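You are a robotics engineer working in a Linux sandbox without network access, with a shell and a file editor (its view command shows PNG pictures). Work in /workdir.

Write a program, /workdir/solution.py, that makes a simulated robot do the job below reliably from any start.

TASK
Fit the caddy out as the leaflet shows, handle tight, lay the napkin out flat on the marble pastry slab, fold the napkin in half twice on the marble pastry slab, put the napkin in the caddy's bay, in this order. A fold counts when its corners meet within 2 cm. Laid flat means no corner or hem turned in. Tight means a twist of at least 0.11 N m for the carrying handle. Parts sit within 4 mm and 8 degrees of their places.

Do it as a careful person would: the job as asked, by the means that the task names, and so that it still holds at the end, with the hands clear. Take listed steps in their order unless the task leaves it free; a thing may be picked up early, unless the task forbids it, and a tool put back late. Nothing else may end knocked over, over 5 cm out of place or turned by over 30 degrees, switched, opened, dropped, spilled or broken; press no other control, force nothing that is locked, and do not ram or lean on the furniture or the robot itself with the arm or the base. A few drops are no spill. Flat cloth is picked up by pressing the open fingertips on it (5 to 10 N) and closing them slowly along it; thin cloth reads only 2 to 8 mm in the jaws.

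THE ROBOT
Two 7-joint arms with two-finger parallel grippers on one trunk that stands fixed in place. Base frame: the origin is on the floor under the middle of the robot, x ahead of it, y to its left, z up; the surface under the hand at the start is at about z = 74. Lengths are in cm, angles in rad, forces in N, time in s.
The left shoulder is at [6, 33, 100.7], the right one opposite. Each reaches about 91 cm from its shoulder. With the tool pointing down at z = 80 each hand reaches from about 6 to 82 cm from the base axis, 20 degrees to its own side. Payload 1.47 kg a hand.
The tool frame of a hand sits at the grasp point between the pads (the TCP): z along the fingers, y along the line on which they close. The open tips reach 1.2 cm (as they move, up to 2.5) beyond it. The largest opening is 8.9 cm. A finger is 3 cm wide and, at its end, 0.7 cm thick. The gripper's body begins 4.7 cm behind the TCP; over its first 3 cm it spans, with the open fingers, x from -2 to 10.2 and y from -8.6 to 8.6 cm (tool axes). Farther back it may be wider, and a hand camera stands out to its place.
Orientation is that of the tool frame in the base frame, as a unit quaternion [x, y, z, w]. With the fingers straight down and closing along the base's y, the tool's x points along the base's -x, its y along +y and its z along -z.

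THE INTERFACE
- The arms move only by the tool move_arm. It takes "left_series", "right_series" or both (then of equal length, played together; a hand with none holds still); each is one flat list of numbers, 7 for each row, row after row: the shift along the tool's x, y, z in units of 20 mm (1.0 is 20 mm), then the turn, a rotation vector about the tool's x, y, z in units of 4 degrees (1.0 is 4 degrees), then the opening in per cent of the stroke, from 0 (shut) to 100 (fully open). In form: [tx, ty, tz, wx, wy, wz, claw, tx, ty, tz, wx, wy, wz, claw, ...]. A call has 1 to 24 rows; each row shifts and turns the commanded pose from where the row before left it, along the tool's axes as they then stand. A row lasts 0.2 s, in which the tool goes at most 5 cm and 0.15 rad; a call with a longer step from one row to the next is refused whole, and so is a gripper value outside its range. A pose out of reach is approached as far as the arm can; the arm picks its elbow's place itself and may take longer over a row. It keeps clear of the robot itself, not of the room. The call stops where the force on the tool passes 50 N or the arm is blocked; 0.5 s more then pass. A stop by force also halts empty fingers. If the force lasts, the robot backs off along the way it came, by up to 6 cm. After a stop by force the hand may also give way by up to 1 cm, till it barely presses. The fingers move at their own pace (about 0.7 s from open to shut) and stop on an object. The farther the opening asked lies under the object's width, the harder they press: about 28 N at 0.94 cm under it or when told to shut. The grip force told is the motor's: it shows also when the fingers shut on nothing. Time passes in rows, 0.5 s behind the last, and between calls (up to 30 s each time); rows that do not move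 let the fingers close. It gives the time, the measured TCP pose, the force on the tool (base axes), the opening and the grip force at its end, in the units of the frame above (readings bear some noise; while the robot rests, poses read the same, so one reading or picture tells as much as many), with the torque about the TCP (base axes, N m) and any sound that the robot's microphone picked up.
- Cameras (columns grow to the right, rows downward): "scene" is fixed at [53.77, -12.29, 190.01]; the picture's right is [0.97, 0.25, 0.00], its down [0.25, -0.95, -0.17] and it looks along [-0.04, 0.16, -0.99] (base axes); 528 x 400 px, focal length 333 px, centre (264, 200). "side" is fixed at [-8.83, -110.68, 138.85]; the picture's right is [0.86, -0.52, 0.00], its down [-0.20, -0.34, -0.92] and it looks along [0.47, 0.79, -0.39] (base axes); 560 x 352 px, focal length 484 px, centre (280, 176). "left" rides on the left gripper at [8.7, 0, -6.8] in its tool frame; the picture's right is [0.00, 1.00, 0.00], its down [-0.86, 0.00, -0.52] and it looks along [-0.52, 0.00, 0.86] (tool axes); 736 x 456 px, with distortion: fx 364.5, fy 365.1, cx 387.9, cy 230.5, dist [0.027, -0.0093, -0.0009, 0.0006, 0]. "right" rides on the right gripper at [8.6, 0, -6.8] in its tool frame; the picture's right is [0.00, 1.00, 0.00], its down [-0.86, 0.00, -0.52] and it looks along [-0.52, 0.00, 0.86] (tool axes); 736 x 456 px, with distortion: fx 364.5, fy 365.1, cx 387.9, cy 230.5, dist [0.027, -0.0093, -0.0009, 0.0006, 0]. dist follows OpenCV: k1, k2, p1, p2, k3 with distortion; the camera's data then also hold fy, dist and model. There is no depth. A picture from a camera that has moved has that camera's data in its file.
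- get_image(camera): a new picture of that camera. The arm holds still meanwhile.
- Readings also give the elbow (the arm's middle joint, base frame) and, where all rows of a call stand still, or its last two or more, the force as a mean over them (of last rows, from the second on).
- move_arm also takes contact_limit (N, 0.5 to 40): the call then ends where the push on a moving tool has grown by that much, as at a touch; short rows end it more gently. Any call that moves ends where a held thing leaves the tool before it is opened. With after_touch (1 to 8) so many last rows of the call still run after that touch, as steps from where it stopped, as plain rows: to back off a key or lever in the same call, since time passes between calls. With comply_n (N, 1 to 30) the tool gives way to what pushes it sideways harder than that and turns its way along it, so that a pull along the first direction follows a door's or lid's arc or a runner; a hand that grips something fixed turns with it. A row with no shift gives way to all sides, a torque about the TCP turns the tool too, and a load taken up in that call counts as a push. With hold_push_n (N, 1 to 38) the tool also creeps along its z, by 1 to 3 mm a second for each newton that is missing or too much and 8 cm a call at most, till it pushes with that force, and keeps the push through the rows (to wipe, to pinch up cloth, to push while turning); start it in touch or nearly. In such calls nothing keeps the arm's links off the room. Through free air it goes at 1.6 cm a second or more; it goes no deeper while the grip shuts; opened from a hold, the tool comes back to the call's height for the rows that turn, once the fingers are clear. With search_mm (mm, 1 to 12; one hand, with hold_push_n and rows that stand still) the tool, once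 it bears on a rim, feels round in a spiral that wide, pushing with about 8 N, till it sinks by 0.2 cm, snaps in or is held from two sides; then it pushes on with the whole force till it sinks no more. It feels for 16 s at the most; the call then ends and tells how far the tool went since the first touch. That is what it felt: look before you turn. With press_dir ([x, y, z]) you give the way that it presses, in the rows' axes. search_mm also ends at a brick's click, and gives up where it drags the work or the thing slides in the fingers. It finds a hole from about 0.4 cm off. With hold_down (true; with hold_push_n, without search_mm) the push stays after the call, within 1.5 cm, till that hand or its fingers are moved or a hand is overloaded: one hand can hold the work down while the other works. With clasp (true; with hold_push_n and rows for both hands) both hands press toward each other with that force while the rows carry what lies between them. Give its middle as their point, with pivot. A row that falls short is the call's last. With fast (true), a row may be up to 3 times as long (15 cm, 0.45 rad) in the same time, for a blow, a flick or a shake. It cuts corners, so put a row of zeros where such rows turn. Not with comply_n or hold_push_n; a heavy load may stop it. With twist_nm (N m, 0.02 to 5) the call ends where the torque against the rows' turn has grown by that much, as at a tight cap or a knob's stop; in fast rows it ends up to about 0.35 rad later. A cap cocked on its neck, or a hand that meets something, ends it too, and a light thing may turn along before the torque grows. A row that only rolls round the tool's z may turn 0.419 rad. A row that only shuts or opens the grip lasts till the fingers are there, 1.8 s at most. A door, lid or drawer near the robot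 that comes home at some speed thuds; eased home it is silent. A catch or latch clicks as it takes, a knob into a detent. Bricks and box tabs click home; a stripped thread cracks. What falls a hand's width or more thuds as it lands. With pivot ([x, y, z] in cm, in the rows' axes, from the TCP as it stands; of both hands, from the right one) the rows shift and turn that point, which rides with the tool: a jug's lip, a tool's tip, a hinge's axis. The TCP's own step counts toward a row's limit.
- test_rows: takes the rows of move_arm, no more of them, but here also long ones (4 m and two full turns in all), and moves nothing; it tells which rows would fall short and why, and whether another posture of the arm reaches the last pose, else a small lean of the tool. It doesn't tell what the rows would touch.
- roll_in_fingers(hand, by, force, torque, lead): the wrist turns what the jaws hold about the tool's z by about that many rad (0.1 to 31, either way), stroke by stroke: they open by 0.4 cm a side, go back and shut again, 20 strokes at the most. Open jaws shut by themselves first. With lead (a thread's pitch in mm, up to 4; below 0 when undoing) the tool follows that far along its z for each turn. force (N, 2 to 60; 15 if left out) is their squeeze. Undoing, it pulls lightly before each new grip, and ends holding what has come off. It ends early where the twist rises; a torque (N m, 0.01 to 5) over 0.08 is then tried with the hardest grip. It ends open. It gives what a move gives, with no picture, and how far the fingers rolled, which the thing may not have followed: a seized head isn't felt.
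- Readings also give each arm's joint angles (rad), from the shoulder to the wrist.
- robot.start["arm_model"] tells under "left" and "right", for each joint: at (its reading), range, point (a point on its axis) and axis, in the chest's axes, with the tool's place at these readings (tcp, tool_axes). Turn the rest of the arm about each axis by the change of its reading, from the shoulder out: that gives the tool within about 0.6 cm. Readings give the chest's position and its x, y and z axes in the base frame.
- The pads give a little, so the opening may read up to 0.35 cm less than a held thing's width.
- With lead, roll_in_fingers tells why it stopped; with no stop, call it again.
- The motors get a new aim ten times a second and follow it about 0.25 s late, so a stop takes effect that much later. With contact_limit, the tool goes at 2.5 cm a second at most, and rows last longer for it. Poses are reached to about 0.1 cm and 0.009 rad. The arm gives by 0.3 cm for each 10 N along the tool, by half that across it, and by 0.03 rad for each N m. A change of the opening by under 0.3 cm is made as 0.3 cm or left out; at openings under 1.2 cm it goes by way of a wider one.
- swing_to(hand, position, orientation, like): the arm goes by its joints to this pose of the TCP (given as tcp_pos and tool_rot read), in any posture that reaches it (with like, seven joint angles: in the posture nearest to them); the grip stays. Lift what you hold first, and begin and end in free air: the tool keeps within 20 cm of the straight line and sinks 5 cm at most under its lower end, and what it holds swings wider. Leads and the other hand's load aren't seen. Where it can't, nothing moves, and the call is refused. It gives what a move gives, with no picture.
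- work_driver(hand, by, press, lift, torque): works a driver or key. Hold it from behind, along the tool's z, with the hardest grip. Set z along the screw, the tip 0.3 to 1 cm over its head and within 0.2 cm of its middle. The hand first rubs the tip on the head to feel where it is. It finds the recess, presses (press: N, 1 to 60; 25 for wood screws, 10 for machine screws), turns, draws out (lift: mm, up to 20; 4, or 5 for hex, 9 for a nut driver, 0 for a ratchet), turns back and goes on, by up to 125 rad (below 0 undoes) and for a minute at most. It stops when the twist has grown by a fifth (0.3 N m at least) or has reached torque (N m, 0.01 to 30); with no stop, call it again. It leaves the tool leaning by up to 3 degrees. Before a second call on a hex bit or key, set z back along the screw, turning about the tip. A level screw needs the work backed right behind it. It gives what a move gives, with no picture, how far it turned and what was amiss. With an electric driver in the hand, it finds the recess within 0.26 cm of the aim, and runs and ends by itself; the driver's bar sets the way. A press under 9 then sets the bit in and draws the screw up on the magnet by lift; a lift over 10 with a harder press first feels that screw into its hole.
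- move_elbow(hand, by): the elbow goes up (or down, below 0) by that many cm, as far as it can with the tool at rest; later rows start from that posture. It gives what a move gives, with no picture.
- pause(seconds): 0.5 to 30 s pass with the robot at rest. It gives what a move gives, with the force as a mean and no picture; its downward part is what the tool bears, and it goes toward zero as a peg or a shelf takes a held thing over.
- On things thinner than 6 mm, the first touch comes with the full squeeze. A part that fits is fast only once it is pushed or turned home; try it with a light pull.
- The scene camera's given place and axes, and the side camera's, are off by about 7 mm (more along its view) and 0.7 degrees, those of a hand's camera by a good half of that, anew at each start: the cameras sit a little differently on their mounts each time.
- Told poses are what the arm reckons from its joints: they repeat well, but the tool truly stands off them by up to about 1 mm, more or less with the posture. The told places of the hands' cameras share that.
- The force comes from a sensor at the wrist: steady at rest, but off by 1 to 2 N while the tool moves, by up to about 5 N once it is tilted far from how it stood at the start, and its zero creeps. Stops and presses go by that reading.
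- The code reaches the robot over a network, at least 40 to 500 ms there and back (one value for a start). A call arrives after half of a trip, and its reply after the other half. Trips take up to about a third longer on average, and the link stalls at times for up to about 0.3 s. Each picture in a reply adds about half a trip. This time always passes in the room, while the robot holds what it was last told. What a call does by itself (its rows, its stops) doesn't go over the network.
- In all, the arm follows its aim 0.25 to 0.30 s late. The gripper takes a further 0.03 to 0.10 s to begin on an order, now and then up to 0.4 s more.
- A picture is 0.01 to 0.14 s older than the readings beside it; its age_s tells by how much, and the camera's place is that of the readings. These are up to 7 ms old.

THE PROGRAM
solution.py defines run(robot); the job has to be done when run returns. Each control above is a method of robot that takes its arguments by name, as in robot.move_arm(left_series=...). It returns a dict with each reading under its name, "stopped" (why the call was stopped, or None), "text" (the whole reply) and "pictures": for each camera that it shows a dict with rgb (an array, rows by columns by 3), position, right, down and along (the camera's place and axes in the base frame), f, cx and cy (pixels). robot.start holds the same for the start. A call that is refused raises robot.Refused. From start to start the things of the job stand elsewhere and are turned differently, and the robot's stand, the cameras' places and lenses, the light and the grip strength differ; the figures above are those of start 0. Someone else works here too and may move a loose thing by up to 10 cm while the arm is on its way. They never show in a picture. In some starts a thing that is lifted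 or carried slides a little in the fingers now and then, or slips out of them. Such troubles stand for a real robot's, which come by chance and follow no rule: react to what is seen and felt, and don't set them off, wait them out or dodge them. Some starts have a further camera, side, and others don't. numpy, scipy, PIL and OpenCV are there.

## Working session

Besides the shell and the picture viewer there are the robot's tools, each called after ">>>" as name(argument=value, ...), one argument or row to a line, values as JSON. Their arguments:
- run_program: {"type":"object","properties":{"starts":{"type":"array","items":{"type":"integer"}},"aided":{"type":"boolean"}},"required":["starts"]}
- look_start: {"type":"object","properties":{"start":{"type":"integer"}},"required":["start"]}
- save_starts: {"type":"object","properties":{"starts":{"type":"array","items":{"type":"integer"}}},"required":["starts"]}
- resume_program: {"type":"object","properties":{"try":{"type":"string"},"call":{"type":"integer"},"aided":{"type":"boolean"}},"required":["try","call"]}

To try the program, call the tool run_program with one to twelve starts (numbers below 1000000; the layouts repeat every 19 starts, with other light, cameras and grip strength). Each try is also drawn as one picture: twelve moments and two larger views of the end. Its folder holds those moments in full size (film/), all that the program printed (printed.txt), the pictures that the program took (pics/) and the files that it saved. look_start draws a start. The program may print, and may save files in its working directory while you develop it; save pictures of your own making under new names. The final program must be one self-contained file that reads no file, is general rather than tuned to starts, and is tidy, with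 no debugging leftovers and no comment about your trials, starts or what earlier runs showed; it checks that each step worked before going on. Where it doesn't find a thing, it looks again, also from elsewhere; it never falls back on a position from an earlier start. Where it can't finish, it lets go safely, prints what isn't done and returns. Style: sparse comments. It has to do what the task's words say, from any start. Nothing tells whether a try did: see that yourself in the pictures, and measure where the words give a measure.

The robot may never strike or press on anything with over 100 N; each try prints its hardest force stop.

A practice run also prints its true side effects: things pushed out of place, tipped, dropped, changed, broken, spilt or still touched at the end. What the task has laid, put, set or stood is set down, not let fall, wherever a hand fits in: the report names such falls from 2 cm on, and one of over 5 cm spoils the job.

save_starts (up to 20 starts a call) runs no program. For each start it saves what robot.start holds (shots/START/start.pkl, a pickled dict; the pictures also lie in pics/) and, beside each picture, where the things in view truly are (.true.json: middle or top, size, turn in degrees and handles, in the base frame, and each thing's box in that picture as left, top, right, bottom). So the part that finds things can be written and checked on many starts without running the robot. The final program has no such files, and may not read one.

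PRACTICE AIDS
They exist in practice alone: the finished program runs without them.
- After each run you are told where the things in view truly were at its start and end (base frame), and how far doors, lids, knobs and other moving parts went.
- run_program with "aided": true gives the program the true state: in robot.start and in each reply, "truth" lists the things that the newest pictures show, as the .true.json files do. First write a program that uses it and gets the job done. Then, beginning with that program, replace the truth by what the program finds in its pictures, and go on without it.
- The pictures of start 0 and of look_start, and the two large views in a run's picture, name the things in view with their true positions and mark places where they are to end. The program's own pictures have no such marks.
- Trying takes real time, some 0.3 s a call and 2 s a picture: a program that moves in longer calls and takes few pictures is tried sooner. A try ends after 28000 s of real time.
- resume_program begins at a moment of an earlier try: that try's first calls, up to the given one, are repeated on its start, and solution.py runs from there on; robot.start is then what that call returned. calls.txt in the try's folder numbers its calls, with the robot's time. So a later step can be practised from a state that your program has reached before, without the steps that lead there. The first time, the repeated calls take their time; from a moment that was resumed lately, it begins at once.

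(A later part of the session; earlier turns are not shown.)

View /tmp/a.png

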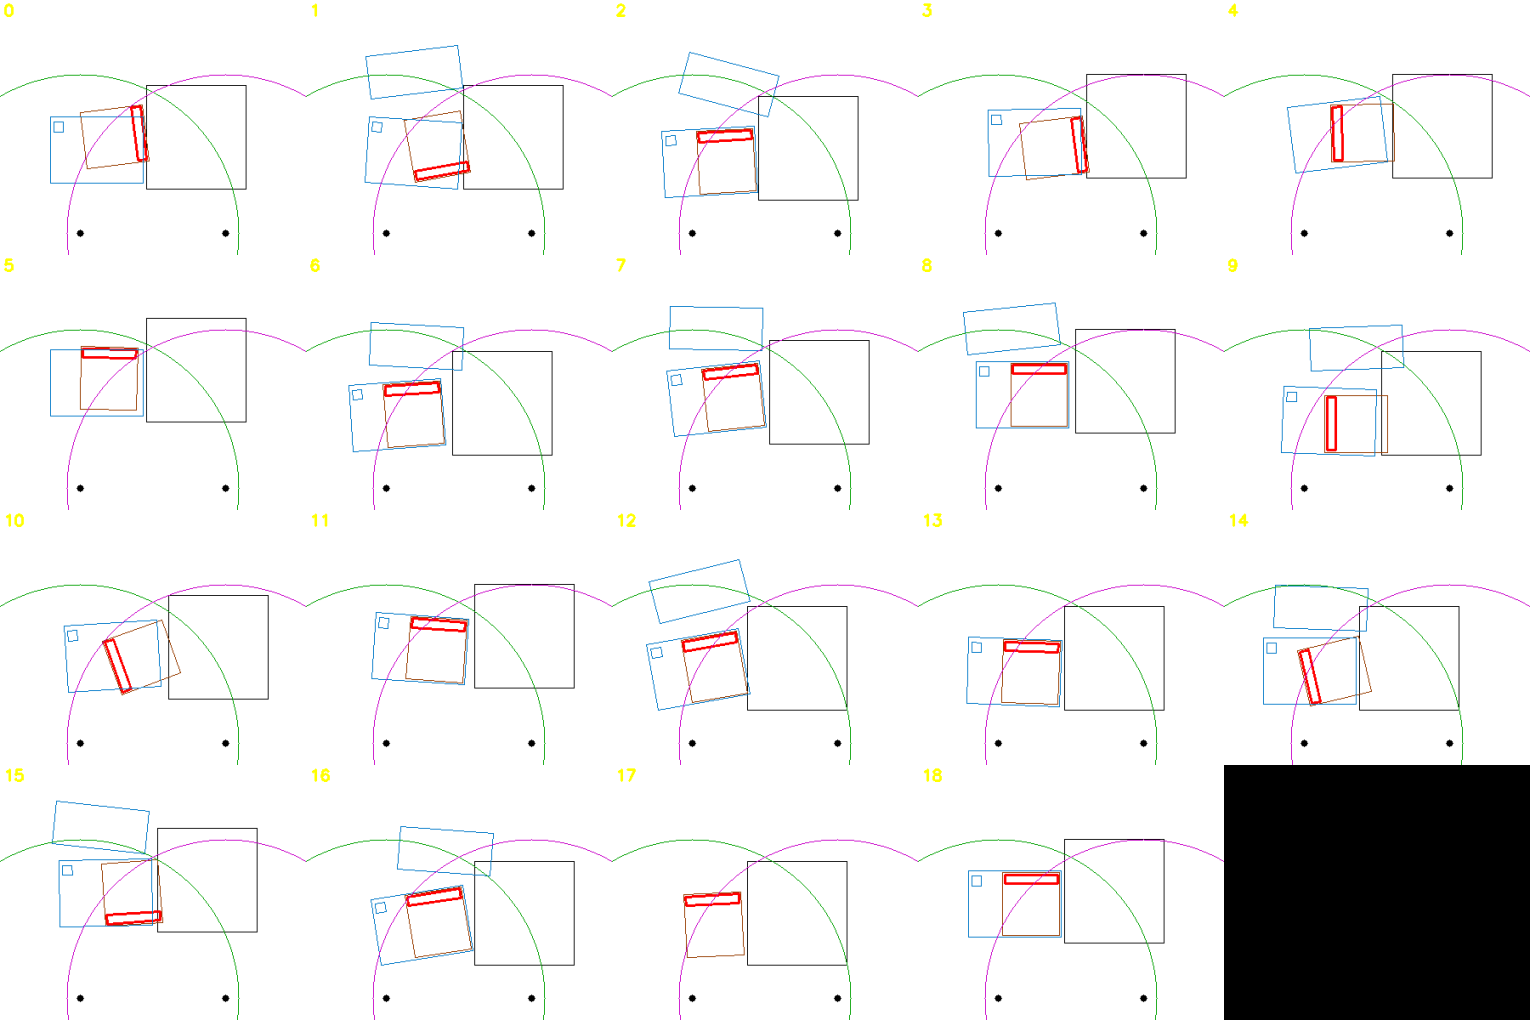

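```bash
cd /workdir && wc -l src/*.py && cat src/core.py
```

```text
   354 src/cloth_do.py
   192 src/cloth_see.py
   416 src/core.py
    31 src/dbg.py
    12 src/dbgc.py
    32 src/exp1.py
    28 src/exp10.py
    16 src/exp2.py
    13 src/exp3.py
    47 src/exp4.py
     9 src/exp5.py
    21 src/exp6.py
    52 src/exp7.py
    34 src/exp8.py
     6 src/exp9.py
   379 src/parts_do.py
   236 src/parts_see.py
    13 src/res.py
   153 src/room.py
   165 src/survey.py
    37 src/xlib.py
  2246 total
"""Fits out the table caddy, then lays out, folds and stows the napkin."""
import copy
import itertools
import math
from functools import cached_property

import cv2
import numpy as np
from scipy import ndimage
from scipy.optimize import least_squares
from scipy.spatial.transform import Rotation

HANDS = ("left", "right")
UP = np.array([0.0, 0.0, 1.0])
STROKE = 8.9
TIP, FINGER = 2.45, 1.5
CAMERA = np.array([8.7, 0, -6.8])


class Failed(Exception):
    """A step that cannot be done."""


class Halted(Exception):
    """A move that ended before its goal."""


class Slipped(Halted):
    """A move that ended because a held thing left the fingers."""


# ---------------------------------------------------------------- geometry

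def unit(v):
    v = np.asarray(v, float)
    return v / (np.linalg.norm(v, axis=-1, keepdims=True) + 1e-12)


def norm(v):
    return float(np.linalg.norm(v))


def wrap(angle):
    return (angle + np.pi) % (2 * np.pi) - np.pi


def ray(angle):
    return np.array([math.cos(angle), math.sin(angle)])


def bearing(v):
    return math.atan2(v[1], v[0])


def across(v):
    return np.array([-v[1], v[0]])


def at(xy, z):
    xy = np.asarray(xy, float)[..., :2]
    return np.concatenate([xy, np.broadcast_to(z, xy.shape[:-1])[..., None]], -1)


def ramp(value, zero, one):
    return np.clip((value - zero) / (one - zero), 0, 1)


def turn(rotvec):
    return Rotation.from_rotvec(rotvec).as_matrix()


def rotvec(matrix):
    return Rotation.from_matrix(matrix).as_rotvec()


def swing(start, end):
    """The rotation vector of the shortest turn from one direction to another."""
    normal = np.cross(start, end)
    return unit(normal) * math.atan2(norm(normal), np.dot(start, end))


def tool(heading, lean=0.0, toward=None):
    """Tool axes with the camera's side at `heading` and the fingers leaning toward `toward`."""
    c, s = ray(heading)
    toward = heading if toward is None else toward
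    tilt = np.stack([lean * np.sin(toward), -lean * np.cos(toward), 0 * lean], -1)
    return turn(tilt) @ np.array([[c, s, 0], [s, -c, 0], [0, 0, -1.0]])


def split(axes):
    """Tool axes as (swing away from straight down, heading)."""
    tilt = swing(-UP, axes[:, 2])
    return tilt, bearing(turn(-tilt) @ axes[:, 0])


def aimed(eye, target, heading):
    """The pose at which the hand's camera stands at `eye` and has `target` in the clear part of its picture."""
    axes = tool(heading)
    axes = turn(swing(axes @ (-0.36, 0, 0.93), target - eye)) @ axes
    return eye - axes @ CAMERA, axes


def tip_length(width):
    return float(np.interp(width, [0, 1.7, 3.5, 5.3, 7.1, 8.9], [2.45, 2.52, 2.44, 2.25, 1.83, 1.22]))


def lattice(*axes):
    return np.stack(np.meshgrid(*axes, indexing="ij"), -1).reshape(-1, len(axes)).astype(float)


class Rect:
    def __init__(self, centre, angle, size=(0, 0)):
        self.centre, self.angle, self.size = np.asarray(centre, float)[:2], angle, np.asarray(size, float)
        self.axes = np.array([ray(angle), across(ray(angle))])

    def local(self, xy):
        return (np.asarray(xy, float)[..., :2] - self.centre) @ self.axes.T

    def world(self, local):
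        return self.centre + np.asarray(local, float)[..., :2] @ self.axes

    def margin(self, xy):
        """How far inside the rectangle; below zero outside."""
        return (self.size / 2 - abs(self.local(xy))).min(-1)

    def corners(self):
        return self.world(np.array([(-1, -1), (1, -1), (1, 1), (-1, 1)]) * self.size / 2)


# ---------------------------------------------------------------- pictures

def pixel_values(image, pixels):
    flat = pixels.astype(np.float32).reshape(-1, 2)
    values = cv2.remap(image, np.resize(flat, (len(flat) // 512 + 1, 512, 2)), None, cv2.INTER_LINEAR)
    return values.reshape((-1,) + image.shape[2:])[:len(flat)].reshape(pixels.shape[:-1] + image.shape[2:])


class View:
    """A picture with the place of its camera."""

    def __init__(self, picture, hand=None, pose=None, width=None, mount=None, white=None):
        self.rgb = np.asarray(picture["rgb"])
        self.hand, self.pose, self.width, self.white = hand, pose, width, white
        axes = np.array([picture["right"], picture["down"], picture["along"]], float).T
        self.told = (np.array(picture["position"], float), Rotation.from_matrix(axes).as_matrix())
        self.focal = np.array([picture["f"], picture.get("fy", picture["f"])], float)
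        self.centre = np.array([picture["cx"], picture["cy"]], float) - 0.5
        self.dist = np.array(picture.get("dist", np.zeros(5)), float)
        self.correct(np.zeros(6) if mount is None else mount)
        self.clear = np.ones(self.rgb.shape[:2], np.float32)
        if pose is not None:
            half, tip = width / 2, tip_length(width) + 0.3
            for side in (-1, 1):
                corners = [(x, side * y, z) for x in (-1.8, 1.8)
                           for y, z in ((half - 0.2, tip), (half + 1.2, tip), (half - 0.2, -4.7),
                                        (half + 2.4, tip - 4.2), (half + 4.4, -4.7))]
                self.hide(pose[0] + np.array(corners) @ pose[1].T)

    def correct(self, mount):
        origin, axes = self.told
        self.origin, self.axes = origin + axes @ mount[:3], axes @ turn(mount[3:])
        return self

    def hide(self, points):
        cv2.fillConvexPoly(self.clear, cv2.convexHull(self.project(points).round().astype(np.int32)), 0)

    def without(self, hulls):
        """The same picture with these bodies masked."""
        view = copy.copy(self)
        view.clear = self.clear.copy()
        for points in hulls:
            if ((points - self.origin) @ self.axes[:, 2]).min() > 1:
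                view.hide(points)
        return view

    def _distort(self, x, y):
        k1, k2, p1, p2, k3 = self.dist
        x, y = np.clip(x, -9, 9), np.clip(y, -9, 9)
        r2 = np.minimum(x * x + y * y, 2.5)
        gain = 1 + r2 * (k1 + r2 * (k2 + r2 * k3))
        return (x * gain + 2 * p1 * x * y + p2 * (r2 + 2 * x * x),
                y * gain + p1 * (r2 + 2 * y * y) + 2 * p2 * x * y)

    def project(self, points):
        local = (np.asarray(points, float) - self.origin) @ self.axes
        depth = np.maximum(local[..., 2], 1e-3)
        x, y = self._distort(local[..., 0] / depth, local[..., 1] / depth)
        return np.stack([x, y], -1) * self.focal + self.centre

    def sample(self, image, points):
        return pixel_values(image, self.project(points))

    def sees(self, points):
        return self.sample(self.clear, points) > 0.99

    @cached_property
    def soft(self):
        return cv2.GaussianBlur(self.rgb.astype(np.float32), (0, 0), 0.8) + 4

    @cached_property
    def paints(self):
        """How much each pixel looks like each of the things' surfaces, from 0 to 1."""
        red, light, blue = np.moveaxis(np.log(self.soft / np.float32(self.white)), -1, 0)
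        red, blue = red - light, blue - light
        walnut = ramp(red + 0.6 * blue, 0.09, 0.16) * ramp(light, -0.45, -0.7)
        return {"silver": ramp(blue, -0.2, -0.08) * ramp(red, 0.14, 0.07) * ramp(light, -1.3, -0.9),
                "cream": ramp(light, -0.95, -0.65) * ramp(blue, -0.48, -0.33),
                "black": ramp(light, -0.85, -1.25) * (1 - walnut * ramp(blue, -0.35, -0.25)),
                "green": ramp(red + 0.38 * blue, -0.04, -0.12) * ramp(red, 0.17, 0.1),
                "yellow": ramp(blue, -0.42, -0.62) * ramp(red, 0.07, 0.13) * ramp(red + 0.4 * blue, 0.05, 0.0),
                "walnut": walnut, "dark": ramp(light, -0.6, -1.0)}


class Grid:
    """A level map: rows run along x, columns along y."""

    def __init__(self, centre, half, step, z):
        self.step, self.z = step, z
        self.corner = np.asarray(centre[:2], float) - half
        self.shape = tuple(int(round(n)) + 1 for n in 2 * np.broadcast_to(half, 2) / step)
        self.xy = self.place(np.moveaxis(np.indices(self.shape), 0, -1))
        self.points = at(self.xy, z)

    def place(self, cells):
        return self.corner + np.asarray(cells, float) * self.step

    def cell(self, xy):
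        return (np.asarray(xy, float)[..., :2] - self.corner) / self.step

    def read(self, image, xy):
        return pixel_values(image.astype(np.float32), self.cell(xy)[..., ::-1])


def fit_edges(views, curves, spread, reaches=(6, 3.5, 2.5)):
    """Shifts a model onto the edges in the pictures; gives the shift and the share of edges found in place.

    curves(view, shift) gives the edge points in sight as a function of the shift, and their directions.
    Each picture may also be off by about a pixel as a whole.
    """
    count, spread = len(spread), np.array(spread, float)
    x = np.zeros(count + 2 * len(views))
    for reach in reaches:
        steps, slopes, gaps, weights, total = np.arange(-reach, reach + 0.1, 0.5), [], [], [], 0
        for index, view in enumerate(views):
            points, ways = curves(view, x[:count] * spread)
            pixels = view.project(points(x[:count] * spread))
            normals = unit(view.project(points(x[:count] * spread) + 0.01 * ways) - pixels)[:, ::-1] * (-1, 1)
            slope, own = np.zeros((len(pixels), len(x))), slice(count + 2 * index, count + 2 * index + 2)
            for i, nudge in enumerate(0.01 * np.eye(count)):
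                slope[:, i] = 100 * ((view.project(points((x[:count] + nudge) * spread)) - pixels) * normals).sum(1)
            slope[:, own] = 0.6 * normals
            probes = (pixels + 0.6 * x[own])[:, None] + steps[:, None] * normals[:, None]
            ahead, behind = (pixel_values(view.soft, probes + side * normals[:, None]) for side in (1, -1))
            change = (ahead - behind) / (ahead + behind + 1).mean(1, keepdims=True)
            change = 2 * np.linalg.norm(2 * change - change[..., 1:2] * (1.6, 1.3, 1.6), axis=-1)
            peak = np.argmax(change * np.exp(-0.7 * (steps / reach) ** 2), 1)
            strength = change[np.arange(len(peak)), peak]
            near = np.maximum(change - 0.7 * strength[:, None], 0) * (abs(steps - steps[peak, None]) < 2.1) + 1e-9
            seen = pixel_values(view.clear, probes).min(1) > 0.99
            slopes.append(slope)
            gaps.append(near @ steps / near.sum(1) + slope @ x)
            weights.append(seen * ramp(strength, 0.05, 0.14))
            total += seen.sum()
        slopes, gaps, weights = map(np.concatenate, (slopes, gaps, weights))
        for _ in range(8):
            misfit = slopes @ x - gaps
            trust = 0.5 * weights / (1 + (misfit / (0.25 * reach)) ** 2)
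            x = np.linalg.solve(slopes.T * trust @ slopes + np.eye(len(x)), slopes.T * trust @ gaps)
    return x[:count] * spread, float(weights @ ramp(abs(misfit), 1.6, 0.8) / max(total, 20))


# ---------------------------------------------------------------- robot

class Rig:
    """The two arms and their cameras, addressed by poses in the base frame."""

    def __init__(self, robot):
        self.robot, self.state = robot, robot.start
        self.grip = dict.fromkeys(HANDS, 100.0)
        self.mount, self.white = {}, {}
        chest = np.array(robot.start["chest position"], float)
        model = robot.start["arm_model"]
        self.shoulder = {hand: chest + model[hand]["point"][0] for hand in HANDS}
        self.sense = {hand: -np.sign(np.dot(model[hand]["axis"][6], model[hand]["tool_axes"][2]))
                      for hand in HANDS}
        self.table = 74.0

    def pose(self, hand):
        return (np.array(self.state[hand + "_tcp_pos"], float),
                Rotation.from_quat(self.state[hand + "_tool_rot"]).as_matrix())

    def width(self, hand):
        return float(self.state[hand + "_gripper_width"])

    def force(self, hand):
        return np.array(self.state.get(hand + "_mean force", self.state[hand + "_ft_force"]), float)

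    def outward(self, hand, point):
        return bearing(np.asarray(point)[:2] - self.shoulder[hand][:2])

    def wrist(self, hand):
        """How far the camera's side is turned from pointing away from the shoulder."""
        position, axes = self.pose(hand)
        joint = self.sense[hand] * self.state[hand + "_joint angles"][6]
        return joint + wrap(split(axes)[1] - self.outward(hand, position) - joint)

    def slack(self, hand, position, axes):
        """How much farther the arm could stretch, or fold, at this pose."""
        arm = position - 24.7 * axes[..., 2] - self.shoulder[hand]
        along = (arm * axes[..., 2]).sum(-1)
        stretch = np.hypot(along, np.sqrt((arm * arm).sum(-1) - along ** 2) - 7.6)
        return np.min([64.4 - stretch, np.linalg.norm(arm[..., :2], axis=-1) - 20.0, position[..., 0] - 21.0], axis=0)

    def in_reach(self, hand, position, axes):
        """The nearest pose toward or away from the shoulder that the arm reaches."""
        shifts = np.arange(-40, 40, 0.5)
        positions = position + np.outer(shifts, at(ray(self.outward(hand, position)), 0))
        return positions[np.argmax(np.minimum(self.slack(hand, positions, axes), 0.6) - 0.01 * abs(shifts))], axes

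    def call(self, name, **arguments):
        try:
            self.state = getattr(self.robot, name)(**arguments)
        except self.robot.Refused as refusal:
            raise Halted(str(refusal)) from refusal
        return self.state["stopped"]

    def look(self, camera):
        hand = ()
        if camera in HANDS:
            self.call("pause", seconds=0.5)
            hand = camera, self.pose(camera), self.width(camera), self.mount.get(camera)
        return View(self.picture(camera), *hand, white=self.white.get(camera))

    def picture(self, camera):
        return self.robot.get_image(camera=camera)["pictures"][camera]

    def leg(self, hand, start, end, wrist, step):
        """The poses between two poses, turning the way that the wrist can."""
        (p0, r0), (p1, r1) = start, end
        (swing0, heading0), (swing1, heading1) = split(r0), split(r1)
        spin = wrap(heading1 - heading0)
        after = wrist + spin - wrap(self.outward(hand, p1) - self.outward(hand, p0))
        if abs(after) > max(np.pi, abs(wrist)) and abs(spin) > 0.15:
            spin, after = spin - math.copysign(2 * np.pi, after), after - math.copysign(2 * np.pi, after)
        tilt = norm(swing1 - swing0)
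        turning = math.hypot(spin, tilt) + 0.3 * min(abs(spin), tilt)
        count = max(norm(p1 - p0) / step, turning / 0.145, 1)

        def pose_at(t):
            return p0 + t * (p1 - p0), turn(swing0 + t * (swing1 - swing0)) @ tool(heading0 + t * spin)

        return math.ceil(count - 1e-6), pose_at, after

    def trace(self, stations, step=4.5):
        """Each hand's (position, axes, grip) row by row, through stations that give hands such a triple.

        None keeps a value; a station may also give its own "step" and a least number of "rows".
        """
        hands = [hand for hand in HANDS if any(hand in station for station in stations)]
        trace = {hand: [(*self.pose(hand), self.grip[hand])] for hand in hands}
        wrist = {hand: self.wrist(hand) for hand in hands}
        for station in stations:
            legs = {}
            for hand in hands:
                given = tuple(station.get(hand, ())) + (None,) * 3
                position, axes, grip = (old if new is None else new for old, new in zip(trace[hand][-1], given))
                rows, pose_at, wrist[hand] = self.leg(hand, trace[hand][-1][:2], (position, axes), wrist[hand],
                                                      station.get("step", step))
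                legs[hand] = rows, pose_at, float(np.clip(grip, 0, 100))
            count = max(max(rows for rows, _, _ in legs.values()), station.get("rows", 1))
            for hand, (_, pose_at, grip) in legs.items():
                trace[hand] += [(*pose_at((i + 1) / count), grip) for i in range(count)]
        return trace

    def play(self, rows, **options):
        """Runs rows for one hand or both; tells whether they ended at a touch that was asked for."""
        total = len(next(iter(rows.values())))
        size = math.ceil(total / math.ceil(total / 24))
        for first in range(0, total, size):
            parts = {hand: part[first:first + size] for hand, part in rows.items()}
            self.grip.update({hand: part[-1][6] for hand, part in parts.items()})
            stopped = self.call("move_arm", **options, **{hand + "_series": [float(v) for row in part for v in row]
                                                          for hand, part in parts.items()})
            if stopped and "left the tool" in stopped:
                raise Slipped(stopped)
            if stopped and ("passed its limit" in stopped or "blocked" in stopped):
                raise Halted(stopped)
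            if stopped:
                return True
        return False

    def move(self, stations, step=4.5, **options):
        traces = self.trace(stations, step)
        touched = self.play({hand: [[*(r0.T @ (p1 - p0) / 2), *(np.degrees(rotvec(r0.T @ r1)) / 4), grip]
                                    for (p0, r0, _), (p1, r1, grip) in zip(trace, trace[1:])]
                             for hand, trace in traces.items()}, **options)
        if not options and any(norm(self.pose(hand)[0] - trace[-1][0]) > 1.5 for hand, trace in traces.items()):
            raise Halted("a pose is out of reach")
        return touched

    def go(self, hand, *stops, step=4.5, **options):
        return self.move([{hand: stop} for stop in stops], step, **options)

    def above(self, hand, height, grip=None):
        """The hand's pose, raised if it is lower than this over the table."""
        position, axes = self.pose(hand)
        return *self.in_reach(hand, at(position, max(position[2], self.table + height)), axes), grip

    def over(self, hand, spot, height, offset=(0, 0)):
        """The pose for a picture of a spot on the table."""
        eye = at(np.add(spot[:2], offset), self.table + height)
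        return self.in_reach(hand, *aimed(eye, at(spot, self.table), self.outward(hand, spot)))

    def parked(self, hand):
        side = np.sign(self.shoulder[hand][1])
        return at(self.shoulder[hand][:2] + [34, 10 * side], self.table + 34), tool(0.3 * side, 0.25)
```

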